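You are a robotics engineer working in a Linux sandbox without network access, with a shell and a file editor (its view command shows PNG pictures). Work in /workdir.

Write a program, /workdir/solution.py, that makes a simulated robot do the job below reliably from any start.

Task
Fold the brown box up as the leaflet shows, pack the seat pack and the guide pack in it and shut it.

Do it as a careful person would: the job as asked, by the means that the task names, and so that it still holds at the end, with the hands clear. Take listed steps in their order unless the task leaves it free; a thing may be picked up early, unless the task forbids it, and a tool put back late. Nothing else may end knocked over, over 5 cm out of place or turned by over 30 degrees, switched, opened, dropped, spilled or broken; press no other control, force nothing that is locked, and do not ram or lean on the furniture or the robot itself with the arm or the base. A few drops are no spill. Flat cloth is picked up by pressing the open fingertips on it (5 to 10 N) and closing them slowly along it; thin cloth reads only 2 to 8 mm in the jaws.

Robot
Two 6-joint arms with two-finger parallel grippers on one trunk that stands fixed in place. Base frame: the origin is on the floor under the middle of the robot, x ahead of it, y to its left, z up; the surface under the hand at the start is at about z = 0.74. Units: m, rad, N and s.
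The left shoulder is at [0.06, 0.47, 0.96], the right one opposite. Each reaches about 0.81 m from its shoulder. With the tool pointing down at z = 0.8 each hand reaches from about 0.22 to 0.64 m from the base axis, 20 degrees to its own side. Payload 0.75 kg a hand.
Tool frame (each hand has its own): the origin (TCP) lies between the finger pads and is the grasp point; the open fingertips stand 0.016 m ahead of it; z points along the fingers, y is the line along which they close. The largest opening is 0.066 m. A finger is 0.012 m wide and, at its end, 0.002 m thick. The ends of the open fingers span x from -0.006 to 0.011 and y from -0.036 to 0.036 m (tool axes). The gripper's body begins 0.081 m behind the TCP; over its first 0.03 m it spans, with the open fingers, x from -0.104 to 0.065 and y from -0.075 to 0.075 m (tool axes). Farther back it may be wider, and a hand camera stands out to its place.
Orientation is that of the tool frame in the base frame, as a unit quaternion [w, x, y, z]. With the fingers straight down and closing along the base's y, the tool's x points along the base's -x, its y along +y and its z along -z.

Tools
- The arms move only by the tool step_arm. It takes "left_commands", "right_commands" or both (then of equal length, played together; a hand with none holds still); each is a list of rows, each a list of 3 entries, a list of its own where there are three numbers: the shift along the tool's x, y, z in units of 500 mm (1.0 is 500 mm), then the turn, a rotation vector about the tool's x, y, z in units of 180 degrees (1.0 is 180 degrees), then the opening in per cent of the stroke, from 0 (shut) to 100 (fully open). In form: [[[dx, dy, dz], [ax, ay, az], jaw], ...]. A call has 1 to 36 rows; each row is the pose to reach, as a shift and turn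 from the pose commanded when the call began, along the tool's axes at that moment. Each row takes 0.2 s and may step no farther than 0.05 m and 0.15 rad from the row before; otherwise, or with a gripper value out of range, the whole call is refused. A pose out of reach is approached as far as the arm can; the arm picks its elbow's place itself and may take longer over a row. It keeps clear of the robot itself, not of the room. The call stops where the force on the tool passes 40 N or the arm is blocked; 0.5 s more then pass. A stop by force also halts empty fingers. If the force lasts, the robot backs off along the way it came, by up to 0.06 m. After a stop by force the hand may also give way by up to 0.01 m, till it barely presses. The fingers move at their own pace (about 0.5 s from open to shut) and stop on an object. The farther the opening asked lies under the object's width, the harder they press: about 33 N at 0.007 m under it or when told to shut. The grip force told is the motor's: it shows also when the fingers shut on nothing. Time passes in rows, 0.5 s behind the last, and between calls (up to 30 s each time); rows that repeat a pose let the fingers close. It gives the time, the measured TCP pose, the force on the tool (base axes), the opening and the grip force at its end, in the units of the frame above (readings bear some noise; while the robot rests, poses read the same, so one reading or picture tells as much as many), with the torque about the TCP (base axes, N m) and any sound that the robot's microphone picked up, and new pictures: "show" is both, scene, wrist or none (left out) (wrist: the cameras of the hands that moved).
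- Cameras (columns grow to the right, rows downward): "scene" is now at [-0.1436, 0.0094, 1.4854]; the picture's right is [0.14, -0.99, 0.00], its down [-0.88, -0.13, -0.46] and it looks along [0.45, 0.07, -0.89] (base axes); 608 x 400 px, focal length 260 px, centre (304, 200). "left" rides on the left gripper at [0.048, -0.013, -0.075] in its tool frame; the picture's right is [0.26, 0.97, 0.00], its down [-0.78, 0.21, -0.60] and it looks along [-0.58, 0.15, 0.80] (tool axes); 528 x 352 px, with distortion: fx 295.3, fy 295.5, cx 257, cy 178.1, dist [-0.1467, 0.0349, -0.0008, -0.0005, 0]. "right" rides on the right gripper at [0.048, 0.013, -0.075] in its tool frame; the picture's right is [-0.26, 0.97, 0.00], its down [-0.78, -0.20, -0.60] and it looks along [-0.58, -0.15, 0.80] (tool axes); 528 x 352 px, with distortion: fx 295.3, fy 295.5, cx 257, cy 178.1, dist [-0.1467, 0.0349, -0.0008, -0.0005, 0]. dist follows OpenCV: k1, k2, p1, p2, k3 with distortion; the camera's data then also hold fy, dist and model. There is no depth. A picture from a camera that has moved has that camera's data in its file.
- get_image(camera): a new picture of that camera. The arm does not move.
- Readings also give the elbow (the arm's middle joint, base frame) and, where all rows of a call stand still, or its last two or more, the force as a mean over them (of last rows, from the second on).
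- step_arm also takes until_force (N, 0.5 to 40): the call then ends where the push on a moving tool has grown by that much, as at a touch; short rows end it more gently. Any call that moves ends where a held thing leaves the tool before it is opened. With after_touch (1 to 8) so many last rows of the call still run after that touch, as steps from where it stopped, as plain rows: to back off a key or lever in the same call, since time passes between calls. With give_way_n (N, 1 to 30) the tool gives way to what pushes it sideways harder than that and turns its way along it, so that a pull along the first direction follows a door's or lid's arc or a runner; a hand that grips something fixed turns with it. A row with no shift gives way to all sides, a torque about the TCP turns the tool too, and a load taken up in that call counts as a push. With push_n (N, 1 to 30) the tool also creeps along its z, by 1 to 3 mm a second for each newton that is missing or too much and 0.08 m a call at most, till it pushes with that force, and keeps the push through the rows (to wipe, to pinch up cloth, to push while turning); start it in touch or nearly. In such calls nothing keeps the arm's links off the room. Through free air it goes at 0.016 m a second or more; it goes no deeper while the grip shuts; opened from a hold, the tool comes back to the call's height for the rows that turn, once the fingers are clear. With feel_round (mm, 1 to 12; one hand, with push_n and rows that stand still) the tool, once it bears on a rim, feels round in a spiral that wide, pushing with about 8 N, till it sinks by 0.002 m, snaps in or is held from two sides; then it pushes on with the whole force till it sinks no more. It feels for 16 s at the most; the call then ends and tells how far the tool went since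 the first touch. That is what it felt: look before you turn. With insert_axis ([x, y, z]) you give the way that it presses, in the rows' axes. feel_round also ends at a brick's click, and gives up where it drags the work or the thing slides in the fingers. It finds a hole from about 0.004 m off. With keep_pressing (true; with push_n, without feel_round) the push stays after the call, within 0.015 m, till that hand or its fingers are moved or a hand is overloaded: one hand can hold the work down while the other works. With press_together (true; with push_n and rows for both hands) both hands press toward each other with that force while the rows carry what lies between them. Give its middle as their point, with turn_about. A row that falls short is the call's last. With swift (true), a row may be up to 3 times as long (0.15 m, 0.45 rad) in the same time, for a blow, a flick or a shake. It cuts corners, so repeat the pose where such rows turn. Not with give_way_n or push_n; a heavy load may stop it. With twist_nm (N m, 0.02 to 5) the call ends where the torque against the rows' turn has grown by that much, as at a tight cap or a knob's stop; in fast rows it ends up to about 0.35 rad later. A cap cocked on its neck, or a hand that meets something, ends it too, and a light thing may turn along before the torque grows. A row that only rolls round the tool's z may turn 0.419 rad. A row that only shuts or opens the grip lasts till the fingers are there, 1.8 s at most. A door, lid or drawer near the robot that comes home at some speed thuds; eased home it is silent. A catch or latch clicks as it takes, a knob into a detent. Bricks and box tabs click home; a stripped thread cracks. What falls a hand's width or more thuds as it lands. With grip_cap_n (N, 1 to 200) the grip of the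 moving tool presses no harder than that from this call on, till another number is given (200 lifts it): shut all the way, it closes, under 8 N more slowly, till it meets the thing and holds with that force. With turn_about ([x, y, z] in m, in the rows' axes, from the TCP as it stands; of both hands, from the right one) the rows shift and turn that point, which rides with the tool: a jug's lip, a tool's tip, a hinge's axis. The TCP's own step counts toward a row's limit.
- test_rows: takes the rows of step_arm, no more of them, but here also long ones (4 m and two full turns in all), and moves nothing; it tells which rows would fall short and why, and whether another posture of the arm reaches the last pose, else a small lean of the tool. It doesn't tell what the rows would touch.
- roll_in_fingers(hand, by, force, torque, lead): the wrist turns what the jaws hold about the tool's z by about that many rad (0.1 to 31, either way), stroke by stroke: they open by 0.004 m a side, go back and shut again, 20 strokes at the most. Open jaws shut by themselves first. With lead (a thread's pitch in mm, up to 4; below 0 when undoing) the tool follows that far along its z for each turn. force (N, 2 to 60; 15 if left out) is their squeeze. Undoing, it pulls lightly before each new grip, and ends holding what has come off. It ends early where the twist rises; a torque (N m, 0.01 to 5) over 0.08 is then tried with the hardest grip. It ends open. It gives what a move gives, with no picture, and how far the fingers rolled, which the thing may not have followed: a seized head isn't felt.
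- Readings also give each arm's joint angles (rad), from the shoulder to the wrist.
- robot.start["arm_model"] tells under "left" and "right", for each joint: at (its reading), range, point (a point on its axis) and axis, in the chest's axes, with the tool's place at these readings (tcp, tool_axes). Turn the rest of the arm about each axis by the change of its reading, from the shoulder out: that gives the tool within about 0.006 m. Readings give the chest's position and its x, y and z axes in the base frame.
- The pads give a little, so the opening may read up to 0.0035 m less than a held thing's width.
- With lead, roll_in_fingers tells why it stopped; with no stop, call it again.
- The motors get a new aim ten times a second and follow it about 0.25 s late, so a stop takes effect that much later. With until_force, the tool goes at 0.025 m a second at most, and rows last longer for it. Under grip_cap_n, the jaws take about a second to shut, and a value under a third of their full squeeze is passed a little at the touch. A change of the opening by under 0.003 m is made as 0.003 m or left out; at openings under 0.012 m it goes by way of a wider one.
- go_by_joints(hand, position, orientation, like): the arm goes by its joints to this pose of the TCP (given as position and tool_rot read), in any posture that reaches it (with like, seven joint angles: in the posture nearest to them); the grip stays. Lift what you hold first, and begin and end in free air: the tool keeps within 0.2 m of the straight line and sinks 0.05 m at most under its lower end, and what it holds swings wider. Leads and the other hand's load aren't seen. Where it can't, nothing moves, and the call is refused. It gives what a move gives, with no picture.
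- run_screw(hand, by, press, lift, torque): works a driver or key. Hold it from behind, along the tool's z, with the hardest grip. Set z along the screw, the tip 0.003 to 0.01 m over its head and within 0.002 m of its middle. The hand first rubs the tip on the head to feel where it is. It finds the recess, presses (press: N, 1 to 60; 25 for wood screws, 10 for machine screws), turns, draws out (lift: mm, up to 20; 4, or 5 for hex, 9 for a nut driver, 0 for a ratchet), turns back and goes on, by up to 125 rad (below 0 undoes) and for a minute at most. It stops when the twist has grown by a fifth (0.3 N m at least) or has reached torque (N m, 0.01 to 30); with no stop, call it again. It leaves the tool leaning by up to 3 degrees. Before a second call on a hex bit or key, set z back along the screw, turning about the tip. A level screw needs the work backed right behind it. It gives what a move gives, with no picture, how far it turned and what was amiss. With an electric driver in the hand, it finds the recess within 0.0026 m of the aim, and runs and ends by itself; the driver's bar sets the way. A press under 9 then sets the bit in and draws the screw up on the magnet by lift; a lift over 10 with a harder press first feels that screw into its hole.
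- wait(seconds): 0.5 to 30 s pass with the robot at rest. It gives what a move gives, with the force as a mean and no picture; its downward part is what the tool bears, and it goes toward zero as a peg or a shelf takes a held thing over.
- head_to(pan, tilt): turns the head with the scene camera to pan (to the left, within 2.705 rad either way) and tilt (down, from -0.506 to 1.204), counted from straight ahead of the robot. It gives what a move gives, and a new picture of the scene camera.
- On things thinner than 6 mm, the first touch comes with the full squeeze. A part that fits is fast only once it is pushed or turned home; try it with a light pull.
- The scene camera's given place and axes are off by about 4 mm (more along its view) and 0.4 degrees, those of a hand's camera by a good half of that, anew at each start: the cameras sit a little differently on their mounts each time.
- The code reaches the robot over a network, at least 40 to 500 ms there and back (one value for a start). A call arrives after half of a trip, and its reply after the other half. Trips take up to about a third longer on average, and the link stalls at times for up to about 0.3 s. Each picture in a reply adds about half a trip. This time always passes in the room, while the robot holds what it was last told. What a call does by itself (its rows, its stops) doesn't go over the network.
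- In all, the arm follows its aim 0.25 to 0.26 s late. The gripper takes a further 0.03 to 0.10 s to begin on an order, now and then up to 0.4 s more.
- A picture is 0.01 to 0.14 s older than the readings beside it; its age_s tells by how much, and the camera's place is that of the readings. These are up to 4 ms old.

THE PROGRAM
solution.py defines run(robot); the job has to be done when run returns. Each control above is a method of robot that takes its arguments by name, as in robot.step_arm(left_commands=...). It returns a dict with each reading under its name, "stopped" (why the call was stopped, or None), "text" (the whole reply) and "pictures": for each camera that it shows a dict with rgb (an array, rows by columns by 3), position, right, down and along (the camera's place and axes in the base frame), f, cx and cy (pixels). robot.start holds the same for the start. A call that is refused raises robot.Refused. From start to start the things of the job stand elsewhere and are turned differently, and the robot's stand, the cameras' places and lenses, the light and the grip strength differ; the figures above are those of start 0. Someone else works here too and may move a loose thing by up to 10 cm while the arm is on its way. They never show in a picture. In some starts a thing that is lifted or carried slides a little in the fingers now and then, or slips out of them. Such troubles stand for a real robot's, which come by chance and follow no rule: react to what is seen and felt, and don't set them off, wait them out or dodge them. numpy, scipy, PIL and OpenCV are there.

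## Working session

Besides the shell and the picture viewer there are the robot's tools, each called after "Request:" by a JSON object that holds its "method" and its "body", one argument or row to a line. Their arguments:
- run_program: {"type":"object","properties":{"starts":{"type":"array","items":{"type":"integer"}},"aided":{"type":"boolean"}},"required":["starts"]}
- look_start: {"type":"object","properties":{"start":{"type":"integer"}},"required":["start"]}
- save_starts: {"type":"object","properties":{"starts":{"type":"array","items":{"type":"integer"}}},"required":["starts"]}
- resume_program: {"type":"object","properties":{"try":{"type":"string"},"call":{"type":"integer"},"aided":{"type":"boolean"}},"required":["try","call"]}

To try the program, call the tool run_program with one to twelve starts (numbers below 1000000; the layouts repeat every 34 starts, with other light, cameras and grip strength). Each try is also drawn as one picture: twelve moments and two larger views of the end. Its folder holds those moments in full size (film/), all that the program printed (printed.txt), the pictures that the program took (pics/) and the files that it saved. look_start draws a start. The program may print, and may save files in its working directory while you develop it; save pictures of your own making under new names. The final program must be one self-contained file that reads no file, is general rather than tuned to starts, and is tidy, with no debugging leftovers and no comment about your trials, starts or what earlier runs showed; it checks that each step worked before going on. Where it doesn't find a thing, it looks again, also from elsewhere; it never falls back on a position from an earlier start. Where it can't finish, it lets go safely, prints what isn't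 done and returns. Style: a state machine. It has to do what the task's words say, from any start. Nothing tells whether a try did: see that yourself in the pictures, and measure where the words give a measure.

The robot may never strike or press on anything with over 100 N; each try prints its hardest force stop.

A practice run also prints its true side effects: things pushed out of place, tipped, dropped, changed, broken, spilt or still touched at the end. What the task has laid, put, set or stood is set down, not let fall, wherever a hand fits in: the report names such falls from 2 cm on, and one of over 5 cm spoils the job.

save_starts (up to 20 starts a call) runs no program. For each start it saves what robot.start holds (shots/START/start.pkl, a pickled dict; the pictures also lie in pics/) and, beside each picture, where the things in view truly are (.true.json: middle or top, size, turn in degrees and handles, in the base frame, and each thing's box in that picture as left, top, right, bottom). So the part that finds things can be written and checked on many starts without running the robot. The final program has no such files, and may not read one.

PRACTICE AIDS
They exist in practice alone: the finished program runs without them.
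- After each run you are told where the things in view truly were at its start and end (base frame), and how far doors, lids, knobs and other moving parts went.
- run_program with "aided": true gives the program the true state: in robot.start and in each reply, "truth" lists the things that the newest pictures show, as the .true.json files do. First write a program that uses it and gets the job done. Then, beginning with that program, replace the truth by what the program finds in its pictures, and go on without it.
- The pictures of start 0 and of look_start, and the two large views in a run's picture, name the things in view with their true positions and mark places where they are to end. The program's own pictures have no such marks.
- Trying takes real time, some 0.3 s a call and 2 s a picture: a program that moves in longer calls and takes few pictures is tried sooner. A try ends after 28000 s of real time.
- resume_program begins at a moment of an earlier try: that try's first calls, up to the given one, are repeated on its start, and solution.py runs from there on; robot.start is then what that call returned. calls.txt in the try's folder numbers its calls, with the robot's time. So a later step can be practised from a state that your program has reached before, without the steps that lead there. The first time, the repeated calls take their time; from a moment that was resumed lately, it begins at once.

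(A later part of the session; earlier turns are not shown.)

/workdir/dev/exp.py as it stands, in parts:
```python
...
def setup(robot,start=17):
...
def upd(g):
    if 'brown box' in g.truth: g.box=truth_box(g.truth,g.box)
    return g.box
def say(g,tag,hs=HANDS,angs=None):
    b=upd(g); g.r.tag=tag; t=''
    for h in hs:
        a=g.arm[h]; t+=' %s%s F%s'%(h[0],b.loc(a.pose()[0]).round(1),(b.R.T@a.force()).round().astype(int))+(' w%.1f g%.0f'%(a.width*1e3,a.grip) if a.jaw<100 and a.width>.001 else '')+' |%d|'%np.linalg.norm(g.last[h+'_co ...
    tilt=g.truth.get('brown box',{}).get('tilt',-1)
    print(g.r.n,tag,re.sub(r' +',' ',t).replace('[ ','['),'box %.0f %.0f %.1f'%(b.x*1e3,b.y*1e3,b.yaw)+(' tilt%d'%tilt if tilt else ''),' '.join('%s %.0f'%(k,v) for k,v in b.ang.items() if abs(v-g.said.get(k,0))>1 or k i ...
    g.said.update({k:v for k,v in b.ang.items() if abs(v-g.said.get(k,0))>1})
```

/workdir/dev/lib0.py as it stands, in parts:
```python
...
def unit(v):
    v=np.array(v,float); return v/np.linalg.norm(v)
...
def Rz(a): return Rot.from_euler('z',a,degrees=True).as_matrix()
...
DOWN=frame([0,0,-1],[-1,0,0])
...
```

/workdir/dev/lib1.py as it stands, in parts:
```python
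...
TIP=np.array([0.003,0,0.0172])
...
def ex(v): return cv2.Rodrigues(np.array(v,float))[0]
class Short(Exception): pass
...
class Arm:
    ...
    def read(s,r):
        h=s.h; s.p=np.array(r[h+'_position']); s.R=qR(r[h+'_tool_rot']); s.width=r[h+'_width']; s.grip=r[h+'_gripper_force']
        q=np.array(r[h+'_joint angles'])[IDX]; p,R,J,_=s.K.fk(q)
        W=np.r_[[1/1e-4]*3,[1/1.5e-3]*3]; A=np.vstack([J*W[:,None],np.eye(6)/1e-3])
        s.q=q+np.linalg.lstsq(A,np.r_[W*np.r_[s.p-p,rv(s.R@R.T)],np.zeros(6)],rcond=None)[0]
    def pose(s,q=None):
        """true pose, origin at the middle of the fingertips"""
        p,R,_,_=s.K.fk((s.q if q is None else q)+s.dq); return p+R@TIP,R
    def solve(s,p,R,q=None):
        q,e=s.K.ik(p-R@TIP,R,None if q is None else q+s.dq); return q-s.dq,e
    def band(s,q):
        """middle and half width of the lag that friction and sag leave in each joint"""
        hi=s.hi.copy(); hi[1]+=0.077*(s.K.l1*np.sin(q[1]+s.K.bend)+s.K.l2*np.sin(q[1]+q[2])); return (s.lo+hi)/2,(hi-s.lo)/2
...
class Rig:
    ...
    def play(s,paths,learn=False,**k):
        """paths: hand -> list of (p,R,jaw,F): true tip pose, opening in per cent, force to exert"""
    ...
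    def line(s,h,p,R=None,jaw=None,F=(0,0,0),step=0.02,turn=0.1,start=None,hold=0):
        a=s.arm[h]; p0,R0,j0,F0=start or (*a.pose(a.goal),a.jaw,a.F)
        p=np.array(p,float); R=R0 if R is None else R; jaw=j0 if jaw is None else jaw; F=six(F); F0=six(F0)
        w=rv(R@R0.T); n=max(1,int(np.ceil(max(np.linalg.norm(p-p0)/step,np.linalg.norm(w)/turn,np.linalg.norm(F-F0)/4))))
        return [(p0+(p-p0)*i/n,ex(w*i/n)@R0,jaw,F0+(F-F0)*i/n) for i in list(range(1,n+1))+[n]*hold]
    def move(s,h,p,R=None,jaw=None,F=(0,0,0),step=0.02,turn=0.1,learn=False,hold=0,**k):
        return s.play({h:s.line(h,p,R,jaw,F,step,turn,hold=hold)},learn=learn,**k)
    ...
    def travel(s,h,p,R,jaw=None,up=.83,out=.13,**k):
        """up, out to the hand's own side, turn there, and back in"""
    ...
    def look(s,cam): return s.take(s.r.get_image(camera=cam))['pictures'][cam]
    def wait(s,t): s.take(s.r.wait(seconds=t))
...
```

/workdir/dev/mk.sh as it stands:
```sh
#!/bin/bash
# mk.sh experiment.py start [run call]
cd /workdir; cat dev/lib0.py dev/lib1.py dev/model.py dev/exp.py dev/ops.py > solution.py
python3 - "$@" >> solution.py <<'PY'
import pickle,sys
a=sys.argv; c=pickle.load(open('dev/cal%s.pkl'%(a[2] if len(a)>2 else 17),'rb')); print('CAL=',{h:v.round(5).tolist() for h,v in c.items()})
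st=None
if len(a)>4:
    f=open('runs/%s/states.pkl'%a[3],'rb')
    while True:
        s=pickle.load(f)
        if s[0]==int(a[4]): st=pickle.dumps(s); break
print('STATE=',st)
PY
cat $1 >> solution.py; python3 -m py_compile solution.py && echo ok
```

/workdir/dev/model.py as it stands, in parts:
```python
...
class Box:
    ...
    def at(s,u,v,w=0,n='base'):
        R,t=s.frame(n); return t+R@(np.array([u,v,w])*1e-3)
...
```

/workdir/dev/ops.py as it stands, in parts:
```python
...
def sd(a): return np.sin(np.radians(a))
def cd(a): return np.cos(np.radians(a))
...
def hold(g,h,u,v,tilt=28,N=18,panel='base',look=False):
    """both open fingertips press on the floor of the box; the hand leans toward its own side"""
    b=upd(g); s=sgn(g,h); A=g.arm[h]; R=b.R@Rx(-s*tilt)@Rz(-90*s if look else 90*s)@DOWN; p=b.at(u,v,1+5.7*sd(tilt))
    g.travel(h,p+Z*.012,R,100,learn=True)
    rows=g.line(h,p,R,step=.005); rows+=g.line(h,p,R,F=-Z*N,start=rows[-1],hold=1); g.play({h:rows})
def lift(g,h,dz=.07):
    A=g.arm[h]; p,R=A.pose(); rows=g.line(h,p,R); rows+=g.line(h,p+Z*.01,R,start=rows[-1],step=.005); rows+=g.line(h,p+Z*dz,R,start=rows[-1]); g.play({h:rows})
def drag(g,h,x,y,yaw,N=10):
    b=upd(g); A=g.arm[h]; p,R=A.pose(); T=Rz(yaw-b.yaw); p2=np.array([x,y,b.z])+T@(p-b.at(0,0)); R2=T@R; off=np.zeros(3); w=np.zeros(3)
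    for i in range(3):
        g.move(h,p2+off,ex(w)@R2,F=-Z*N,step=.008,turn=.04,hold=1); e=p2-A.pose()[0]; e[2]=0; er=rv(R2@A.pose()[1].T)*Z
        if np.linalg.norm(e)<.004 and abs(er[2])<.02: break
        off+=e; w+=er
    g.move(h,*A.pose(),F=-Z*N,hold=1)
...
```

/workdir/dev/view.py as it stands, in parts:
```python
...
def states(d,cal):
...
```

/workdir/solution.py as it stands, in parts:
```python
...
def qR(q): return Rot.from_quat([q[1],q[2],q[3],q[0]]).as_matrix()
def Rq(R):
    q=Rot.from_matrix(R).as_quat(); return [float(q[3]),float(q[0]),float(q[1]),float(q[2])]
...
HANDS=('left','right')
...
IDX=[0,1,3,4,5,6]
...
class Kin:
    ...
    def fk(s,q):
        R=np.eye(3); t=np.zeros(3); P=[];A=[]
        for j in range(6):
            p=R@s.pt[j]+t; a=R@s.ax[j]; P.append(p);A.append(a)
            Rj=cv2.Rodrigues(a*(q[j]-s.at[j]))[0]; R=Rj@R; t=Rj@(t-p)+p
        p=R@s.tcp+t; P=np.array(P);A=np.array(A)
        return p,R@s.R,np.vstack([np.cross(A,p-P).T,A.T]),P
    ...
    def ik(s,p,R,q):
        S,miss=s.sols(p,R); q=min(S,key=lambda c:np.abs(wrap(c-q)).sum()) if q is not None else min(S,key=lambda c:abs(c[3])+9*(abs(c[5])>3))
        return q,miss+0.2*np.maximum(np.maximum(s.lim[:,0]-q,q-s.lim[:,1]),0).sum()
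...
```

```bash
cd /workdir; cat dev/vis0.py dev/calib.py dev/view.py; cat runs/029_start17/out.txt; ls runs/029_start17 runs/029_start17/film
```

```text
import sys; sys.path.insert(0,'/workdir/dev')
from lib0 import *
from PIL import Image
from scipy.optimize import least_squares
def loadlog(d):
    out=[]
    with open(d+'/log.pkl','rb') as f:
        while True:
            try: out.append(pickle.load(f))
            except EOFError: return out
def loadpic(base):
    c=json.load(open(base+'.json')); c['rgb']=np.array(Image.open(base+'.png').convert('RGB')); return c
def camRT(c):
    R=np.column_stack([c['right'],c['down'],c['along']]); u,s,vt=np.linalg.svd(R); return np.array(c['position'],float),u@vt
def project(c,P,pose=None):
    p,R=pose or camRT(c); Q=(np.atleast_2d(P)-p)@R; x=Q[:,0]/Q[:,2]; y=Q[:,1]/Q[:,2]
    k1,k2,p1,p2,k3=c.get('dist',np.zeros(5)); r2=x*x+y*y; d=1+r2*(k1+r2*(k2+r2*k3))
    return np.c_[c['f']*(x*d+2*p1*x*y+p2*(r2+2*x*x))+c['cx'],c.get('fy',c['f'])*(y*d+p1*(r2+2*y*y)+2*p2*x*y)+c['cy']]
def pert(pose,x): return pose[0]+x[:3],Rot.from_rotvec(x[3:]).as_matrix()@pose[1]
def rectify(c,pose,box,ur=(-.14,.14),vr=(-.3,.18),res=.0003,z=0.743):
    U,V=np.meshgrid(np.arange(ur[0],ur[1],res),np.arange(vr[0],vr[1],res),indexing='ij')
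    Rb=Rz(np.degrees(box[2])); P=np.c_[U.ravel(),V.ravel(),0*U.ravel()]@Rb.T+[box[0],box[1],z]
    m=project(c,P,pose).reshape(*U.shape,2).astype(np.float32)
    return cv2.remap(c['rgb'],m[...,0],m[...,1],cv2.INTER_CUBIC)
from scipy.optimize import minimize
HALF=np.array([(0,161.5),(35,161.5),(37,164.5),(60,164.5),(62,161.5),(77,161.5),(77,114.6),(82,114.6),(82,68.2),(84.5,68.2),(84.5,122.4),(111,122.4),(122.7,103),(122.7,68.2),(124.7,68.2),(124.7,-68.2),(122.7,-68.2),(122.7,-100),(112,-118),(84.5,-118),(84.5,-68.2),(81.5,-68.2),(81.5,-114.5),(77,-114.5),(77,-121),(88,-126),(96,-135),(104,-146),(111.5,-159),(111.5,-227),(78,-241),(78,-247.6),(73,-247.6),(62,-282),(0,-282)],float)
if os.path.exists('/workdir/dev/half.npy'): HALF=np.load('/workdir/dev/half.npy')
def outline(half=None):
    half=HALF if half is None else half
    return np.r_[half,half[-2:0:-1]*[-1,1]]*1e-3
def samples(poly,step=0.004,skip=0.003):
    P=[];N=[];I=[]
    for i,(a,b) in enumerate(zip(poly,np.roll(poly,-1,0))):
        L=np.linalg.norm(b-a)
        if L<0.008: continue
        t=(b-a)/L; n=np.array([-t[1],t[0]])
        for s in np.linspace(skip,L-skip,max(1,int((L-2*skip)/step)+1)): P.append(a+t*s);N.append(n);I.append((i,s/L))
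    return np.array(P),np.array(N),np.array(I)
def bil(im,px):
    px=np.asarray(px,np.float32); sh=px.shape[:-1]; m=px.reshape(1,-1,2) if px.size<60000 else px.reshape(sh[0],-1,2)
    return cv2.remap(im,m[...,0],m[...,1],cv2.INTER_LINEAR,borderMode=cv2.BORDER_REPLICATE).reshape(*sh,*im.shape[2:])
def cardness(rgb):
    f=cv2.GaussianBlur(rgb.astype(np.float32),(0,0),0.6); s=f.sum(2)+30
    a=(f[...,0]-0.6*f[...,1]-0.4*f[...,2])/s*3; L=f.mean(2)
    lit=L>0.45*np.percentile(L,85)
    v=a[lit]; lo,hi=np.percentile(v,[10,90])
    t=(lo+hi)/2
    for _ in range(8): lo,hi=np.median(v[v<t]),np.median(v[v>=t]); t=(lo+hi)/2
    return ((a-t)/(hi-lo)*2).astype(np.float32),lit,L
def b2w(box,uv,z):
    Rb=Rz(np.degrees(box[2])); return np.c_[uv,np.zeros(len(uv))]@Rb.T+np.c_[np.full(len(uv),box[0]),np.full(len(uv),box[1]),np.broadcast_to(z,len(uv))]
def coarse(c,box,pose,pivot=None):
    A,lit,L=cardness(c['rgb']); S=np.clip(A,-1,1)*lit
    P,N,I=samples(outline(),0.008); h,w=S.shape; x=np.zeros(3)
    def mk(x):
        R=Rot.from_rotvec(x).as_matrix(); return pose[0],R@pose[1]
    for d,sg in [(0.02,8),(0.01,4),(0.004,1.5)]:
        Sb=cv2.GaussianBlur(S.astype(np.float32),(0,0),sg)
        Pi,Po=b2w(box,P-N*d,.743),b2w(box,P+N*d,.743)
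        def cost(x):
            a,b=project(c,Pi,mk(x)),project(c,Po,mk(x))
            ok=(a[:,0]>0)&(a[:,0]<w)&(a[:,1]>0)&(a[:,1]<h)&((Pi-pose[0])@pose[1][:,2]>0.6*np.linalg.norm(Pi-pose[0],axis=1))
            return -((bil(Sb,a)-bil(Sb,b))*ok).sum()
        st=[x] if d<0.02 else [np.radians(v) for v in [(0,0,0),(3,3,3),(-3,-3,3),(3,-3,-3),(-3,3,-3)]]
        x=min((minimize(cost,x0,method='Nelder-Mead',options=dict(initial_simplex=x0+np.r_[np.zeros((1,3)),np.eye(3)*d*2],xatol=1e-3,fatol=.1)) for x0 in st),key=lambda r:r.fun).x
    return mk(x)
def measure(c,box,pose,rng,poly=None):
    A,lit,L=cardness(c['rgb']); h,w=A.shape
    dark=cv2.dilate(cv2.morphologyEx((~lit).astype(np.uint8),cv2.MORPH_OPEN,np.ones((7,7))),np.ones((7,7)))
    P,N,I=samples(outline() if poly is None else poly)
    W=b2w(box,P,.743); Nw=b2w([0,0,box[2]],N,0); facing=((pose[0]-W)*Nw).sum(1)>0
    z=np.where(facing,.740,.7429); W=b2w(box,P,z)
    a=project(c,W,pose); T=np.c_[-Nw[:,1],Nw[:,0],0*Nw[:,0]]; t=project(c,W+T*1e-3,pose)-a; t/=np.linalg.norm(t,axis=1)[:,None]
    n=np.c_[t[:,1],-t[:,0]]; n*=np.sign(((project(c,W+Nw*1e-3,pose)-a)*n).sum(1))[:,None]
    s=np.arange(-rng-3,rng+3.01,0.5); pts=a[:,None]+s[None,:,None]*n[:,None]
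    V=bil(A,pts); G=V[:,:-8]-V[:,8:]; sc=s[4:-4]
    k=G[:,2:-2].argmax(1)+2; i=np.arange(len(k))
    lo=np.array([V[j,k[j]+8:k[j]+11].mean() for j in i]); hi=np.array([V[j,k[j]-2:k[j]+1].mean() for j in i])
    off=np.array([s[k[j]]-0.25+0.5*np.clip((V[j,k[j]:k[j]+9]-lo[j])/max(hi[j]-lo[j],1e-3),0,1).sum() for j in i])
    ok=(hi-lo>1.0)&(hi>0.3)&(lo<0)&(a[:,0]>6)&(a[:,0]<w-6)&(a[:,1]>6)&(a[:,1]<h-6)&(bil(dark,a+off[:,None]*n)==0)&((W-pose[0])@pose[1][:,2]>0.6*np.linalg.norm(W-pose[0],axis=1))
    return dict(W=W[ok],n=n[ok],px=(a+off[:,None]*n)[ok],I=I[ok],z=z[ok],N=N[ok],facing=facing[ok])
def refine(c,box,pose):
    for rng in (8,4,3,2):
        m=measure(c,box,pose,rng)
        if len(m['W'])<20: return None,None,None
        f=least_squares(lambda x:np.r_[((project(c,m['W'],pert(pose,x))-m['px'])*m['n']).sum(1),x[:3]*20],np.zeros(6),loss='cauchy',f_scale=rng/5,x_scale=[1e-3]*3+[3e-3]*3)
        pose=pert(pose,f.x)
    cov=np.linalg.inv(f.jac.T@f.jac)*0.25
    return pose,m,(np.median(abs(f.fun)),np.sqrt(np.diag(cov)))
def overlay(c,box,pose,m=None):
    im=cv2.resize(c['rgb'],None,fx=2,fy=2,interpolation=cv2.INTER_CUBIC)
    P,_,_=samples(outline(),0.002,0); W=b2w(box,P,.743)
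    for p in project(c,W[(W-pose[0])@pose[1][:,2]>0.6*np.linalg.norm(W-pose[0],axis=1)],pose): cv2.circle(im,(int(p[0]*2+1),int(p[1]*2+1)),1,(255,0,0),-1)
    if m is not None:
        for p in m['px']: cv2.circle(im,(int(p[0]*2+1),int(p[1]*2+1)),1,(0,0,255),-1)
    return im
STD={'stopped','text','time_s','chest position','chest axes','head pan, tilt','truth','pictures','arm_model'}
def extras(r): return {k:v for k,v in r.items() if k not in STD and not k.startswith(('left_','right_')) and 'joints allow' not in k}
def track(L):
    cmd={}
    for name,k,r,tag in L:
        if name=='go_by_joints': cmd[k['hand']]=(np.array(k['position']),qR(k['orientation']))
        elif name=='step_arm':
            for h in HANDS:
                if h+'_commands' in k and h in cmd:
                    row=k[h+'_commands'][-1]; c=cmd[h]; cmd[h]=(c[0]+c[1]@np.array(row[0])*.5,c[1]@Rot.from_rotvec(np.array(row[1])*np.pi).as_matrix())
        yield name,k,r,tag,dict(cmd)
exec(open('/workdir/dev/vis0.py').read())
def calibrate(d,box,verbose=True):
    L=loadlog(d); out={}; ims=[]
    for h in HANDS:
        K=Kin(L[0][2],h); D=[]
        for name,k,r,tag in L:
            if 'left_position' in r: last=r
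            if name=='get_image' and h in r['pictures']:
                c=r['pictures'][h]; pose,m,q=refine(c,box,coarse(c,box,camRT(c)))
                if pose is None or q[0]>.5: print(h,'bad'); continue
                qq=np.array(last[h+'_joint angles'])[IDX]; D.append((c,qq,*K.fk(qq)[:2],m,pose))
        def campose(x,dd):
            c,qq,p,R,m,pose=dd; p2,R2,_,_=K.fk(qq+x[:6]); dR=R2@R.T; c0=camRT(c)
            return (p2+dR@(c0[0]-p)+R2@x[6:9],R2@Rot.from_rotvec(x[9:12]).as_matrix()@R2.T@dR@c0[1])
        res=lambda x:np.concatenate([((project(dd[0],dd[4]['W'],campose(x,dd))-dd[4]['px'])*dd[4]['n']).sum(1)/4 for dd in D]+[x[6:9]/.003,x[9:]/.004])
        f=least_squares(res,np.zeros(12),loss='soft_l1',x_scale=1e-3)
        print(h,len(D),'res',(np.median(abs(f.fun))*4).round(2),'dq',np.degrees(f.x[:6]).round(2).tolist(),'mount',(f.x[6:9]*1e3).round(1),np.degrees(f.x[9:]).round(2))
        out[h]=f.x; ims+=[overlay(dd[0],box,campose(f.x,dd))[::3,::3] for dd in D[:6]]
    return out,ims
if __name__=='__main__':
    out,ims=calibrate(sys.argv[1],np.load('/workdir/dev/poses.npy')[int(sys.argv[2])%34]); pickle.dump(out,open('/workdir/dev/cal%s.pkl'%sys.argv[2],'wb'))
exec(open('/workdir/dev/vis0.py').read()); exec(open('/workdir/dev/lib1.py').read()); exec(open('/workdir/dev/model.py').read())
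from scipy.spatial import ConvexHull
from scipy.optimize import nnls
PLATE=cuboid((0.0,0.187),(-.6,.6),(.775,.833))
def draw(solids,target,az,el,size=0.3,px=450):
    a,e=np.radians([az,el]); d=-np.array([np.cos(a)*np.cos(e),np.sin(a)*np.cos(e),np.sin(e)]); r=np.array([-np.sin(a),np.cos(a),0]); V=np.array([r,np.cross(d,r),d]); k=px/size
    im=np.full((px,px,3),255,np.uint8); Z=np.full((px,px),9.,np.float32); ID=np.zeros((px,px),np.int32); Y,X=np.mgrid[:px,:px]
    for si,(pts,col) in enumerate(solids):
        Q=(pts-target)@V.T; H=ConvexHull(Q)
        for tri,eq in zip(H.simplices,H.equations):
            if eq[2]>-1e-4: continue
            m=np.zeros((px,px),np.uint8); cv2.fillConvexPoly(m,np.round((Q[tri,:2]*k+px/2)*16).astype(np.int32),1,shift=4); m=m>0
            z=np.clip(-(eq[3]+eq[0]*(X[m]-px/2)/k+eq[1]*(Y[m]-px/2)/k)/eq[2],Q[tri,2].min(),Q[tri,2].max()); ok=z<Z[m]; yy,xx=Y[m][ok],X[m][ok]
            Z[yy,xx]=z[ok]; ID[yy,xx]=si+1; im[yy,xx]=np.clip(np.array(col)*(0.55+0.45*abs(eq[:3]@unit([.3,.5,.8]))),0,255)
    im[(ID!=np.roll(ID,1,0))|(ID!=np.roll(ID,1,1))]=0
    return im
def hand_solids(h,p,R,w): return {k:v@R.T+p for k,v in hand_parts(h,w).items()}
def scene(box,hands,plate=True):
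    S=[(cuboid((.22,.7),(-.6,.4),(.735,.74)),(150,200,170))]+([(PLATE,(120,120,130))] if plate else [])
    S+=[(v,(235,190,130) if k[:4] not in('fear','bear','wing','flap') else (240,160,110)) for k,v in box.slabs().items()]
    for h,(p,R,w) in hands.items(): S+=[(v,(110,140,255) if h=='left' else (255,110,130)) for v in hand_solids(h,p,R,w).values()]
    return S
def dist(A,B):
    D=(A[:,None]-B[None]).reshape(-1,3)*1e3; x,_=nnls(np.vstack([D.T,np.full(len(D),1e3)]),[0,0,0,1e3],maxiter=2000); return np.linalg.norm(D.T@x/x.sum())
def gaps(box,hands,lim=8):
    H={h:hand_solids(h,*v) for h,v in hands.items()}; out=[]; O={**box.slabs(),'plate':PLATE}
    def near(a,b): return (np.maximum(a.min(0)-b.max(0),b.min(0)-a.max(0))<lim*1e-3).all()
    for h in H:
        for k,a in H[h].items():
            if a[:,2].min()<TABLE+lim*1e-3: out.append((h[0]+'.'+k,'table',(a[:,2].min()-TABLE)*1e3))
            for n,b in list(O.items())+([('R.'+n,b) for n,b in H['right'].items()] if h=='left' and 'right' in H else []):
                if near(a,b) and dist(a,b)<lim: out.append((h[0]+'.'+k,n,dist(a,b)))
    return ' '.join('%s/%s:%.1f'%o for o in out)
def states(d,cal):
    L=loadlog(d); arms={h:Arm(L[0][2] if 'arm_model' in L[0][2] else pickle.load(open('/workdir/shots/17/start.pkl','rb')),h) for h in HANDS}; box=None
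    for h in HANDS: arms[h].dq=cal[h][:6]
    for i,(name,k,r,tag) in enumerate(L):
        if 'left_position' not in r: continue
        for a in arms.values(): a.read(r)
        T={t['name'].replace('brown box ',''):t for t in r['truth']}
        if 'brown box' in T: box=truth_box(T,box)
        yield i,tag,box,{h:(*a.pose(),a.width) for h,a in arms.items()}
def sheet(items,views,out='/tmp/a.png',cols=4,px=450):
    ims=[]
    for tag,box,hands in items:
        for tg,az,el,size in views:
            im=draw(scene(box,hands,abs((az+box.yaw)%360-180)>60 or el>60),box.at(*tg),az+box.yaw,el,size,px); cv2.putText(im,tag,(4,14),0,.45,(200,0,0)); ims.append(im)
    ims+=[ims[0]*0]*(-len(ims)%cols)
    Image.fromarray(np.vstack([np.hstack(ims[i:i+cols]) for i in range(0,len(ims),cols)])).save(out)
77 held  r[-3.8 -35.3 3.8] F[0 0 -13] |17| box 395 -5 -0.2 side+ 85 fear+ -9 bear+ -9 side- 82 fear- -1 bear- -1
79 gripped fear+  l[87.9 101.6 17.1] F[-2 1 0] w1.9 g29 |12| box 395 -5 0.0 
runs/029_start17:
calls.txt
film
film.png
log.pkl
out.txt
pics
printed.txt
solution.py
states.pkl

runs/029_start17/film:
00_0s.png
01_15s.png
02_34s.png
03_48s.png
04_69s.png
05_83s.png
06_132s.png
07_150s.png
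08_182s.png
09_231s.png
10_253s.png
11_264s.png
```

View /workdir/start0/pics/000_scene.png

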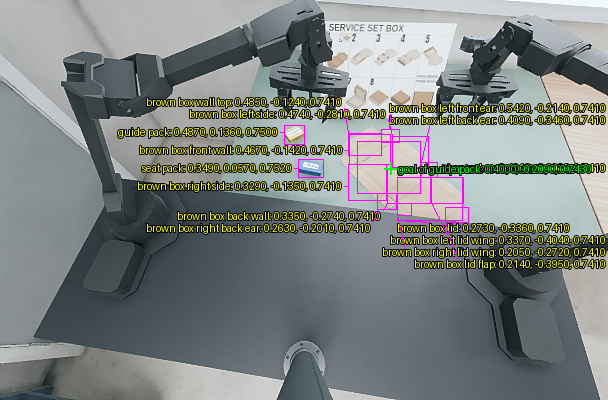

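```bash
cd /workdir; cat >> dev/ops.py <<'E'
def reach_out(R,n,depth):
    """how far the shut fingers stand out from their tip toward -n, within depth above the tip"""
    m=0
    for a,b in (((-5.5,2,0),(-20.5,23,-48)),((5.5,2,0),(14.5,23,-48))):
        for sg in (1,-1):
            A=R@(np.array(a)*[1,sg,1]); B=R@(np.array(b)*[1,sg,1]); k=np.clip((depth-A[2])/(B[2]-A[2]),0,1)
            m=max(m,-n@A,-n@(A+(B-A)*k))
    return m
def ear2(g,h,name,top=147,hold=10,rho=36,z=11,tilt=24,verbose=True):
    s=1 if name[-1]=='+' else -1; f=1 if name[0]=='f' else -1; side='side'+name[-1]; b=upd(g); e0=b.ang[name]; A=g.arm[h]
    def row(e,up=0):
        d=b.R@[-s*sd(e),f*cd(e),0]; n=b.R@[s*cd(e),f*sd(e),0]; k=np.clip(e,75,125); m=b.R@[s*cd(k),f*sd(k),0]
        R=ex(np.radians(tilt)*np.cross(Z,m))@b.R@Rz(-90*f+s*f*25)@DOWN
        return b.at(s*(81.5+z*cd(b.ang[side])),f*68.2,z+up)+(d*rho+n*(1.5+reach_out(R,n,41-z)))*1e-3,R,0,np.zeros(3)
    g.travel(h,*row(e0-22,45)[:3],learn=True)
    rows=g.line(h,*row(e0-22)[:3],step=.012); E=np.linspace(e0-22,top,int((top-e0+22)/8)+2)[1:]
    g.play({h:rows})
    for part in (np.array_split(E,4) if verbose else [E]):
        g.play({h:[row(e) for e in part]}); say(g,' %s %.0f'%(name,part[-1]),[h])
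    g.wait(hold)
    g.play({h:[row(e) for e in np.linspace(top,70,8)[1:]]+[row(70,u) for u in (15,30,45)]}); say(g,'  off',[h])
E
cat > dev/x/e14.py <<'E'
def run(robot):
    g=setup(robot); g.look('scene')
    for h,o,f in (('left','right',1),('right','left',-1)):
        hold(g,o,0,-40*f,N=14)
        if f>0: drag(g,o,.39,-.10,0,N=14)
        g.move(o,*g.arm[o].pose(),F=-Z*14,hold=1,show='scene'); say(g,'held',[o])
        for s in '+-': ear2(g,h,'fb'[f<0]+'ear'+s)
        g.travel(h,np.array([.36,.25*f,.92]),DOWN); lift(g,o)
    g.travel('left',np.array([.36,.25,.92]),DOWN,show='both')
E
dev/mk.sh dev/x/e14.py 17 028_start17 70
```

```text
ok
```

Request:
{"method": "resume_program", "body": {
  "try": "028_start17",
  "call": 70,
  "aided": true
}}

```text
start 17: the program crashed; ended at 253 s after 7 calls; force stops 0; side effects: set box is still touched; picture: runs/030_start17/film.png
truly, at the start (base frame, m): brown box middle [0.388, 0.015, 0.741], turned 175.0 degrees; seat pack middle [0.349, 0.347, 0.752], turned 72.0 degrees; brown box inside top [0.388, 0.013, 0.743], turned 175.0 degrees; guide pack middle [0.453, 0.274, 0.75], turned -45.0 degrees; brown box right side middle [0.285, 0.024, 0.741], turned to 0.0 degrees (shut 90.0, open 0.0); brown box right back ear middle [0.277, -0.068, 0.741], turned to 0.0 degrees (shut 90.0, open 0.0); brown box back wall middle [0.38, -0.078, 0.741], turned to -0.0 degrees (shut 90.0, open 0.0); brown box right front ear middle [0.293, 0.119, 0.741], turned to -0.0 degrees (shut 90.0, open 0.0); brown box right lid wing middle [0.279, -0.16, 0.741], turned to 0.0 degrees (shut 90.0, open 0.0); brown box front wall middle [0.396, 0.108, 0.741], turned to -0.0 degrees (shut 90.0, open 0.0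); brown box lid middle [0.372, -0.166, 0.741], turned to 0.0 degrees (shut 90.0, open 0.0); brown box inner wall middle [0.4, 0.157, 0.741], turned to 0.0 degrees (shut 90.0, open 0.0); brown box wall top middle [0.398, 0.133, 0.741], turned to -0.0 degrees (shut 90.0, open 0.0); brown box left side middle [0.491, 0.006, 0.741], turned to 0.0 degrees (shut 90.0, open 0.0); brown box left back ear middle [0.482, -0.086, 0.741], turned to 0.0 degrees (shut 90.0, open 0.0); brown box left front ear middle [0.498, 0.101, 0.741], turned to -0.0 degrees (shut 90.0, open 0.0)
truly, at the end (base frame, m): brown box middle [0.392, -0.1, 0.741], turned -180.0 degrees; seat pack middle [0.349, 0.347, 0.752], turned 72.0 degrees; brown box inside top [0.392, -0.101, 0.743], turned -180.0 degrees; guide pack middle [0.453, 0.274, 0.75], turned -45.0 degrees; brown box back wall middle [0.393, -0.193, 0.742], turned to 0.2 degrees (shut 90.0, open 0.0); brown box right back ear middle [0.308, -0.192, 0.763], turned to -1.4 degrees (shut 90.0, open 0.0); brown box right side middle [0.308, -0.1, 0.763], turned to 82.3 degrees (shut 90.0, open 0.0); brown box left back ear middle [0.48, -0.192, 0.762], turned to -9.1 degrees (shut 90.0, open 0.0); brown box left side middle [0.476, -0.099, 0.763], turned to 84.9 degrees (shut 90.0, open 0.0); brown box lid middle [0.393, -0.281, 0.742], turned to -0.2 degrees (shut 90.0, open 0.0); brown box front wall middle [0.392, -0.006, 0.742], turned to 0.4 degrees (shut 90.0, open 0.0); brown box right lid wing middle [0.3, -0.284, 0.742], turned to 0.1 degrees (shut 90.0, open 0.0); brown box right front ear middle [0.307, -0.004, 0.763], turned to -1.2 degrees (shut 90.0, open 0.0); brown box wall top middle [0.392, 0.019, 0.742], turned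 to -0.1 degrees (shut 90.0, open 0.0); brown box left front ear middle [0.48, -0.004, 0.763], turned to -9.1 degrees (shut 90.0, open 0.0); brown box inner wall middle [0.392, 0.043, 0.742], turned to -0.0 degrees (shut 90.0, open 0.0)
truly, parts that move: brown box right side turns from 90 (shut) to 0 (open) degrees: 0 at the start, 0 to 82.7 on the way, 82.3 at the end; brown box right back ear turns from 90 (shut) to 0 (open) degrees: 0 at the start, -1.4 to 0 on the way, -1.4 at the end; brown box back wall turns from 90 (shut) to 0 (open) degrees: -0 at the start, -0 to 0.2 on the way, 0.2 at the end; brown box right front ear turns from 90 (shut) to 0 (open) degrees: -0 at the start, -1.2 to -0 on the way, -1.2 at the end; brown box right lid wing turns from 90 (shut) to 0 (open) degrees: 0 at the start, 0 to 0.1 on the way, 0.1 at the end; brown box front wall turns from 90 (shut) to 0 (open) degrees: -0 at the start, -0 to 0.6 on the way, 0.4 at the end; brown box lid turns from 90 (shut) to 0 (open) degrees: 0 at the start, -0.2 to 0 on the way, -0.2 at the end; brown box inner wall turns from 90 (shut) to 0 (open) degrees: 0 at the start, 0 to 0 on the way, -0 at the end
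Traceback (most recent call last):
  File "solution.py", line 422, in run
    for s in '+-': ear2(g,h,'fb'[f<0]+'ear'+s)
                   ~~~~^^^^^^^^^^^^^^^^^^^^^^^
  File "solution.py", line 407, in ear2
    g.travel(h,*row(e0-22,45)[:3],learn=True)
    ~~~~~~~~^^^^^^^^^^^^^^^^^^^^^^^^^^^^^^^^^
  File "solution.py", line 216, in travel
    return s.play({h:rows},**k)
           ~~~~~~^^^^^^^^^^^^^^
  File "solution.py", line 296, in w
    try: return _f(*a,**k)
                ~~^^^^^^^^
  File "solution.py", line 157, in play
    if e>1e-3: raise Short('unreachable %s %.3f'%(h,e))
               ^^^^^^^^^^^^^^^^^^^^^^^^^^^^^^^^^^^^^^^^
<run_path>.Short: unreachable left 0.007
```

```bash
cd /workdir; cat $(ls -dt runs/*/ | head -1)out.txt
```

```text
77 held  r[-2.6 -42.4 4.2] F[0 0 -12] |11| box 392 -100 0.2 side+ 85 fear+ -9 bear+ -9 side- 82 fear- -1 bear- -1
```

```bash
cd /workdir; python3 - <<'E'
s=open('dev/lib1.py').read()
s=s.replace('''    def band(s,q):''','''    def ease(s,p,R,far=.58):
        """lean the hand toward its shoulder till the wrist is in easy reach"""
        for i in range(60):
            w=p-R@(TIP+s.K.hand)-s.K.o
            if np.linalg.norm(w)<far: break
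            R=ex(unit(np.cross(R[:,2],w))*.015)@R
        return R
    def band(s,q):''',1)
open('dev/lib1.py','w').write(s)
s=open('dev/ops.py').read()
s=s.replace('''b.R@Rz(-90*f+s*f*25)@DOWN
''','''b.R@Rz(-90*f+s*f*25)@DOWN
        R=A.ease(b.at(s*81.5,f*68.2,z+up)+(d*rho+n*10)*1e-3,R)
''')
open('dev/ops.py','w').write(s)
E
dev/mk.sh dev/x/e14.py 17 028_start17 70
```

```text
ok
```

Request:
{"method": "resume_program", "body": {
  "try": "028_start17",
  "call": 70,
  "aided": true
}}

```text
start 17: the program crashed; ended at 259 s after 8 calls; force stops 0; side effects: set box is still touched; picture: runs/031_start17/film.png
truly, at the start (base frame, m): brown box middle [0.388, 0.015, 0.741], turned 175.0 degrees; seat pack middle [0.349, 0.347, 0.752], turned 72.0 degrees; brown box inside top [0.388, 0.013, 0.743], turned 175.0 degrees; guide pack middle [0.453, 0.274, 0.75], turned -45.0 degrees; brown box right side middle [0.285, 0.024, 0.741], turned to 0.0 degrees (shut 90.0, open 0.0); brown box right back ear middle [0.277, -0.068, 0.741], turned to 0.0 degrees (shut 90.0, open 0.0); brown box back wall middle [0.38, -0.078, 0.741], turned to -0.0 degrees (shut 90.0, open 0.0); brown box right front ear middle [0.293, 0.119, 0.741], turned to -0.0 degrees (shut 90.0, open 0.0); brown box right lid wing middle [0.279, -0.16, 0.741], turned to 0.0 degrees (shut 90.0, open 0.0); brown box front wall middle [0.396, 0.108, 0.741], turned to -0.0 degrees (shut 90.0, open 0.0); brown box lid middle [0.372, -0.166, 0.741], turned to 0.0 degrees (shut 90.0, open 0.0); brown box inner wall middle [0.4, 0.157, 0.741], turned to 0.0 degrees (shut 90.0, open 0.0); brown box wall top middle [0.398, 0.133, 0.741], turned to -0.0 degrees (shut 90.0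, open 0.0); brown box left side middle [0.491, 0.006, 0.741], turned to 0.0 degrees (shut 90.0, open 0.0); brown box left back ear middle [0.482, -0.086, 0.741], turned to 0.0 degrees (shut 90.0, open 0.0); brown box left front ear middle [0.498, 0.101, 0.741], turned to -0.0 degrees (shut 90.0, open 0.0)
truly, at the end (base frame, m): brown box middle [0.392, -0.1, 0.741], turned -180.0 degrees; seat pack middle [0.349, 0.347, 0.752], turned 72.0 degrees; brown box inside top [0.392, -0.102, 0.743], turned -180.0 degrees; guide pack middle [0.453, 0.274, 0.75], turned -45.0 degrees; brown box back wall middle [0.393, -0.193, 0.741], turned to 0.2 degrees (shut 90.0, open 0.0); brown box left front ear middle [0.479, -0.005, 0.763], turned to -9.1 degrees (shut 90.0, open 0.0); brown box right back ear middle [0.308, -0.193, 0.763], turned to -1.4 degrees (shut 90.0, open 0.0); brown box right side middle [0.308, -0.101, 0.763], turned to 82.3 degrees (shut 90.0, open 0.0); brown box left back ear middle [0.48, -0.192, 0.762], turned to -9.1 degrees (shut 90.0, open 0.0); brown box left side middle [0.475, -0.1, 0.763], turned to 84.9 degrees (shut 90.0, open 0.0); brown box lid middle [0.393, -0.281, 0.742], turned to -0.2 degrees (shut 90.0, open 0.0); brown box front wall middle [0.391, -0.007, 0.742], turned to 0.3 degrees (shut 90.0, open 0.0); brown box wall top middle [0.391, 0.018, 0.742], turned to -0.1 degrees (shut 90.0, open 0.0); brown box inner wall middle [0.391, 0.043, 0.742], turned to -0.0 degrees (shut 90.0, open 0.0); brown box right lid wing middle [0.3, -0.285, 0.742], turned to 0.1 degrees (shut 90.0, open 0.0); brown box right front ear middle [0.306, -0.005, 0.763], turned to -1.2 degrees (shut 90.0, open 0.0)
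truly, parts that move: brown box right side turns from 90 (shut) to 0 (open) degrees: 0 at the start, 0 to 82.7 on the way, 82.3 at the end; brown box right back ear turns from 90 (shut) to 0 (open) degrees: 0 at the start, -1.4 to 0 on the way, -1.4 at the end; brown box back wall turns from 90 (shut) to 0 (open) degrees: -0 at the start, -0 to 0.2 on the way, 0.2 at the end; brown box right front ear turns from 90 (shut) to 0 (open) degrees: -0 at the start, -1.2 to -0 on the way, -1.2 at the end; brown box right lid wing turns from 90 (shut) to 0 (open) degrees: 0 at the start, 0 to 0.1 on the way, 0.1 at the end; brown box front wall turns from 90 (shut) to 0 (open) degrees: -0 at the start, -0 to 0.6 on the way, 0.3 at the end; brown box lid turns from 90 (shut) to 0 (open) degrees: 0 at the start, -0.2 to 0 on the way, -0.2 at the end; brown box inner wall turns from 90 (shut) to 0 (open) degrees: 0 at the start, 0 to 0 on the way, -0 at the end
Traceback (most recent call last):
  File "solution.py", line 430, in run
    for s in '+-': ear2(g,h,'fb'[f<0]+'ear'+s)
                   ~~~~^^^^^^^^^^^^^^^^^^^^^^^
  File "solution.py", line 417, in ear2
    g.play({h:rows})
    ~~~~~~^^^^^^^^^^
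  File "solution.py", line 303, in w
    try: return _f(*a,**k)
                ~~^^^^^^^^
  File "solution.py", line 164, in play
    if e>1e-3: raise Short('unreachable %s %.3f'%(h,e))
               ^^^^^^^^^^^^^^^^^^^^^^^^^^^^^^^^^^^^^^^^
<run_path>.Short: unreachable left 0.002
```

```bash
cd /workdir; cat $(ls -dt runs/*/ | head -1)out.txt
```

```text
77 held  r[-1.8 -42.6 4.3] F[0 0 -13] |14| box 392 -100 0.4 side+ 85 fear+ -9 bear+ -9 side- 82 fear- -1 bear- -1
```

```bash
cd /workdir; cat > dev/dry.py <<'E'
"""dry.py [RUN CALL]: kinematic dry run of solution.py"""
import sys,os,pickle,traceback,io; sys.path.insert(0,'/workdir/dev')
a=sys.argv[1:]; os.makedirs('/tmp/dry',exist_ok=True); os.chdir('/tmp/dry')
G={}; exec(compile(open('/workdir/solution.py').read(),'/workdir/solution.py','exec'),G); G['quiet']=lambda:None
globals().update({k:v for k,v in G.items() if k in('np','Kin','qR','Rq','ex','rv','IDX','HANDS')})
def loadlog(d):
    out=[]
    with open(d+'/log.pkl','rb') as f:
        while True:
            try: out.append(pickle.load(f))
            except EOFError: return out
L=loadlog('/workdir/runs/'+a[0]); S=[]
f=open('/workdir/runs/%s/states.pkl'%a[0],'rb')
try:
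    while True: S.append(pickle.load(f)[0])
except EOFError: pass
k=int(a[1])-(S[-1]-(len(L)-1)); st=dict(L[0][2])
for e in L[1:k+1]: st.update({x:v for x,v in e[2].items() if x!='truth' or v})
class Fake:
    class Refused(Exception): pass
    def __init__(s):
        s.start=st; s.K={h:Kin(st,h) for h in HANDS}; s.q={h:np.array(st[h+'_joint angles'])[IDX] for h in HANDS}; s.w={h:st[h+'_width'] for h in HANDS}; s.cmd={h:s.K[h].fk(s.q[h])[:2] for h in HANDS}; s.t=0; s.lo={h:np.full(6,9.) for h in HANDS}; s.hi={h:np.full(6,-9.) for h in HANDS}; s.q5={h:9 for h in HANDS}
        if G.get('STATE'):
            for h in HANDS: s.cmd[h]=pickle.loads(G['STATE'])[1][h]['cmd']
    def rep(s):
        r=dict(st); r['stopped']=None; r['text']=''; r['time_s']=s.t; r['pictures']={c:None for c in('scene','left','right')}
        for h in HANDS:
            q=s.q[h]+G['Arm'](st,h).band(s.q[h])[0]; p,R,_,_=s.K[h].fk(q); r[h+'_position']=p; r[h+'_tool_rot']=Rq(R); r[h+'_joint angles']=np.insert(q,2,0); r[h+'_width']=s.w[h]
        return r
    def step_arm(s,**k):
        for h in HANDS:
            if h+'_commands' in k:
                p0,R0=s.cmd[h]
                for d,w,j in k[h+'_commands']:
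                    s.cmd[h]=(p0+R0@np.array(d)*.5,R0@ex(np.array(w)*np.pi)); q,e=s.K[h].ik(*s.cmd[h],s.q[h])
                    if abs(q-s.q[h]).max()>.6: print('JUMP',h,(q-s.q[h]).round(2))
                    s.q[h]=q; s.w[h]=j*.00066; s.lo[h]=np.minimum(s.lo[h],q); s.hi[h]=np.maximum(s.hi[h],q); s.q5[h]=min(s.q5[h],abs(q[4]))
                n=len(k[h+'_commands'])
        s.t+=n*.2+.7; return s.rep()
    def go_by_joints(s,hand,position,orientation,like=None):
        s.cmd[hand]=(np.array(position),qR(orientation)); s.q[hand]=s.K[hand].ik(*s.cmd[hand],np.array(like)[IDX])[0]; s.t+=3; return s.rep()
    def get_image(s,camera): return s.rep()
    def wait(s,seconds): s.t+=seconds; return s.rep()
F=Fake()
if '-v' not in a: G['say']=lambda g,tag,*x,**k:None
try: G['run'](F)
except Exception: print(''.join(traceback.format_exc().splitlines(True)[-12:]))
print('time %.0f'%F.t)
for h in HANDS: print(h,'lo',F.lo[h].round(2),'hi',F.hi[h].round(2),'min|q5| %.2f'%F.q5[h])
E
python3 - <<'E'
s=open('/workdir/dev/lib1.py').read()
s=s.replace('''if e>1e-3: raise Short('unreachable %s %.3f'%(h,e))
                a.side''','''if e>1e-3: raise Short('unreachable %s %.3f q %s p %s row %d'%(h,e,q2.round(2),p.round(3),len(out)))
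                a.side''',1)
open('/workdir/dev/lib1.py','w').write(s)
E
dev/mk.sh dev/x/e14.py 17 031_start17 77; python3 dev/dry.py 031_start17 77; python3 -c "
import pickle;s=pickle.load(open('shots/17/start.pkl','rb'));print(s['arm_model']['left']['range'])"
```

```text
ok
    for s in '+-': ear2(g,h,'fb'[f<0]+'ear'+s)
                   ~~~~^^^^^^^^^^^^^^^^^^^^^^^
  File "/workdir/solution.py", line 417, in ear2
    g.play({h:rows})
    ~~~~~~^^^^^^^^^^
  File "/workdir/solution.py", line 303, in w
    try: return _f(*a,**k)
                ~~^^^^^^^^
  File "/workdir/solution.py", line 164, in play
    if e>1e-3: raise Short('unreachable %s %.3f q %s p %s row %d'%(h,e,q2.round(2),p.round(3),len(out)))
               ^^^^^^^^^^^^^^^^^^^^^^^^^^^^^^^^^^^^^^^^^^^^^^^^^^^^^^^^^^^^^^^^^^^^^^^^^^^^^^^^^^^^^^^^^
Short: unreachable left 0.002 q [ 0.69  1.22  0.51  0.44  1.1  -0.49] p [ 0.519 -0.015  0.764] row 2

time 16
left lo [ 0.38  0.03  0.47  0.03  1.   -0.92] hi [0.69 1.15 1.72 0.57 1.34 0.68] min|q5| 1.00
right lo [0.59 0.36 1.84 0.62 0.54 1.36] hi [0.61 0.72 1.91 0.85 0.72 1.64] min|q5| 0.54
[[-3.05433, 3.05433], [-1.81514, 1.22173], [0.0, 0.0], [0.03491, 3.10669], [-3.05433, 3.05433], [-1.8326, 2.19911], [-3.05433, 3.05433]]
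```

```bash
cd /workdir; python3 - <<'E'
s=open('dev/lib1.py').read()
s=s.replace('''def ease(s,p,R,far=.58):''','''def ease(s,p,R,far=1.12):''').replace('''if np.linalg.norm(w)<far: break''','''if s.solve(p,R)[0][1]<far and np.linalg.norm(w)<.58: break''')
open('dev/lib1.py','w').write(s)
E
dev/mk.sh dev/x/e14.py 17 031_start17 77; python3 dev/dry.py 031_start17 77
```

```text
ok
    for s in '+-': ear2(g,h,'fb'[f<0]+'ear'+s)
                   ~~~~^^^^^^^^^^^^^^^^^^^^^^^
  File "/workdir/solution.py", line 417, in ear2
    g.play({h:rows})
    ~~~~~~^^^^^^^^^^
  File "/workdir/solution.py", line 303, in w
    try: return _f(*a,**k)
                ~~^^^^^^^^
  File "/workdir/solution.py", line 164, in play
    if e>1e-3: raise Short('unreachable %s %.3f q %s p %s row %d'%(h,e,q2.round(2),p.round(3),len(out)))
               ^^^^^^^^^^^^^^^^^^^^^^^^^^^^^^^^^^^^^^^^^^^^^^^^^^^^^^^^^^^^^^^^^^^^^^^^^^^^^^^^^^^^^^^^^
Short: unreachable left 0.002 q [ 0.69  1.22  0.51  0.44  1.1  -0.49] p [ 0.519 -0.015  0.764] row 2

time 16
left lo [ 0.38  0.03  0.47  0.03  1.   -0.92] hi [0.69 1.15 1.72 0.57 1.34 0.68] min|q5| 1.00
right lo [0.59 0.36 1.84 0.62 0.54 1.36] hi [0.61 0.72 1.91 0.85 0.72 1.64] min|q5| 0.54
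```

```bash
cd /workdir; python3 - <<'E'
s=open('dev/ops.py').read()
a=s.index('def ear2'); s=s[:a]+'''def ear2(g,h,name,top=147,hold=10,rho=34,tilt=24,verbose=True):
    s=1 if name[-1]=='+' else -1; f=1 if name[0]=='f' else -1; side='side'+name[-1]; b=upd(g); e0=b.ang[name]; A=g.arm[h]
    def row(e,up=0):
        d=b.R@[-s*sd(e),f*cd(e),0]; n=b.R@[s*cd(e),f*sd(e),0]; k=np.clip(e,75,125); m=b.R@[s*cd(k),f*sd(k),0]; z=np.interp(e,[30,100],[28,11])
        R=ex(np.radians(tilt)*np.cross(Z,m))@b.R@Rz(-90*f+s*f*25)@DOWN
        for i in range(3):
            p=b.at(s*(81.5+z*cd(b.ang[side])),f*68.2,z+up)+(d*rho+n*(1.5+reach_out(R,n,41-z)))*1e-3; R=A.ease(p,R)
        return p,R,0,np.zeros(3)
    g.travel(h,*row(e0-20,30)[:3],learn=True)
    rows=g.line(h,*row(e0-20)[:3],step=.012); E=np.linspace(e0-20,top,int((top-e0+20)/8)+2)[1:]
    g.play({h:rows})
    for part in (np.array_split(E,4) if verbose else [E]):
        g.play({h:[row(e) for e in part]}); say(g,' %s %.0f'%(name,part[-1]),[h])
    g.wait(hold)
    g.play({h:[row(e) for e in np.linspace(top,70,8)[1:]]+[row(70,u) for u in (15,30,45)]}); say(g,'  off',[h])
'''
open('dev/ops.py','w').write(s)
E
sed -i 's/    for h,o,f in/    lift(g,"right")\n    for h,o,f in/; s/        if f>0: drag.*//' dev/x/e14.py
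dev/mk.sh dev/x/e14.py 17 031_start17 77; python3 dev/dry.py 031_start17 77
```

```text
ok
time 149
left lo [ 0.38 -0.06  0.78  0.03  0.4  -1.59] hi [1.1  1.07 2.3  0.65 1.34 2.36] min|q5| 0.40
right lo [ 0.39 -0.06  1.24 -0.02  0.26 -2.33] hi [0.77 0.8  2.38 1.04 1.25 1.71] min|q5| 0.26
```

Request:
{"method": "resume_program", "body": {
  "try": "031_start17",
  "call": 77,
  "aided": true
}}

```text
start 17: the program crashed; ended at 299 s after 18 calls; force stops 1, the hardest at 40 N; side effects: set box is still touched; set box front is still touched; set box right front ear is still touched; picture: runs/032_start17/film.png
truly, at the start (base frame, m): brown box middle [0.388, 0.015, 0.741], turned 175.0 degrees; seat pack middle [0.349, 0.347, 0.752], turned 72.0 degrees; brown box inside top [0.388, 0.013, 0.743], turned 175.0 degrees; guide pack middle [0.453, 0.274, 0.75], turned -45.0 degrees; brown box right side middle [0.285, 0.024, 0.741], turned to 0.0 degrees (shut 90.0, open 0.0); brown box right back ear middle [0.277, -0.068, 0.741], turned to 0.0 degrees (shut 90.0, open 0.0); brown box back wall middle [0.38, -0.078, 0.741], turned to -0.0 degrees (shut 90.0, open 0.0); brown box right front ear middle [0.293, 0.119, 0.741], turned to -0.0 degrees (shut 90.0, open 0.0); brown box right lid wing middle [0.279, -0.16, 0.741], turned to 0.0 degrees (shut 90.0, open 0.0); brown box front wall middle [0.396, 0.108, 0.741], turned to -0.0 degrees (shut 90.0, open 0.0); brown box lid middle [0.372, -0.166, 0.741], turned to 0.0 degrees (shut 90.0, open 0.0); brown box inner wall middle [0.4, 0.157, 0.741], turned to 0.0 degrees (shut 90.0, open 0.0); brown box wall top middle [0.398, 0.133, 0.741], turned to -0.0 degrees (shut 90.0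, open 0.0); brown box left side middle [0.491, 0.006, 0.741], turned to 0.0 degrees (shut 90.0, open 0.0); brown box left back ear middle [0.482, -0.086, 0.741], turned to 0.0 degrees (shut 90.0, open 0.0); brown box left front ear middle [0.498, 0.101, 0.741], turned to -0.0 degrees (shut 90.0, open 0.0)
truly, at the end (base frame, m): brown box middle [0.411, -0.127, 0.743], turned 163.0 degrees; seat pack middle [0.349, 0.347, 0.752], turned 72.0 degrees; brown box inside top [0.411, -0.129, 0.745], turned 163.0 degrees; guide pack middle [0.453, 0.274, 0.75], turned -45.0 degrees; brown box back wall middle [0.384, -0.216, 0.742], turned to 1.6 degrees (shut 90.0, open 0.0); brown box front wall middle [0.439, -0.038, 0.743], turned to -6.1 degrees (shut 90.0, open 0.0); brown box right side middle [0.338, -0.105, 0.764], turned to 103.8 degrees (shut 90.0, open 0.0); brown box wall top middle [0.447, -0.015, 0.742], turned to 3.3 degrees (shut 90.0, open 0.0); brown box left side middle [0.491, -0.153, 0.765], turned to 84.1 degrees (shut 90.0, open 0.0); brown box right back ear middle [0.31, -0.193, 0.762], turned to -1.4 degrees (shut 90.0, open 0.0); brown box inner wall middle [0.454, 0.009, 0.742], turned to 1.6 degrees (shut 90.0, open 0.0); brown box left back ear middle [0.467, -0.242, 0.762], turned to -9.1 degrees (shut 90.0, open 0.0); brown box left front ear middle [0.496, -0.065, 0.769], turned to 51.9 degrees (shut 90.0, open 0.0); brown box lid middle [0.357, -0.3, 0.742], turned to -0.1 degrees (shut 90.0, open 0.0); brown box right lid wing middle [0.267, -0.275, 0.742], turned to 0.1 degrees (shut 90.0, open 0.0); brown box left lid wing middle [0.445, -0.331, 0.742], turned to 0.1 degrees (shut 90.0, open 0.0)
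truly, parts that move: brown box right side turns from 90 (shut) to 0 (open) degrees: 0 at the start, 0 to 103.9 on the way, 103.8 at the end; brown box right back ear turns from 90 (shut) to 0 (open) degrees: 0 at the start, -1.4 to 0 on the way, -1.4 at the end; brown box back wall turns from 90 (shut) to 0 (open) degrees: -0 at the start, -0 to 1.6 on the way, 1.6 at the end; brown box right front ear turns from 90 (shut) to 0 (open) degrees: -0 at the start, -1.2 to 29.3 on the way, 28.4 at the end; brown box right lid wing turns from 90 (shut) to 0 (open) degrees: 0 at the start, 0 to 0.1 on the way, 0.1 at the end; brown box front wall turns from 90 (shut) to 0 (open) degrees: -0 at the start, -6.2 to 0.6 on the way, -6.1 at the end; brown box lid turns from 90 (shut) to 0 (open) degrees: 0 at the start, -0.2 to 0 on the way, -0.1 at the end; brown box inner wall turns from 90 (shut) to 0 (open) degrees: 0 at the start, 0 to 1.6 on the way, 1.6 at the end
Traceback (most recent call last):
  File "solution.py", line 432, in run
    for s in '+-': ear2(g,h,'fb'[f<0]+'ear'+s)
                   ~~~~^^^^^^^^^^^^^^^^^^^^^^^
  File "solution.py", line 420, in ear2
    g.play({h:[row(e) for e in part]}); say(g,' %s %.0f'%(name,part[-1]),[h])
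    ~~~~~~^^^^^^^^^^^^^^^^^^^^^^^^^^^^
  File "solution.py", line 303, in w
    try: return _f(*a,**k)
                ~~^^^^^^^^
  File "solution.py", line 195, in play
    raise Short(str(r['stopped'])+' '+' '.join(l for l in r['text'].split('\n') if 'out of reach' in l))
<run_path>.Short: stopped in row 5 (left hand): the force on the tool passed its limit at 40 N (the readings are from after the stop); the commanded pose is now the measured one
```

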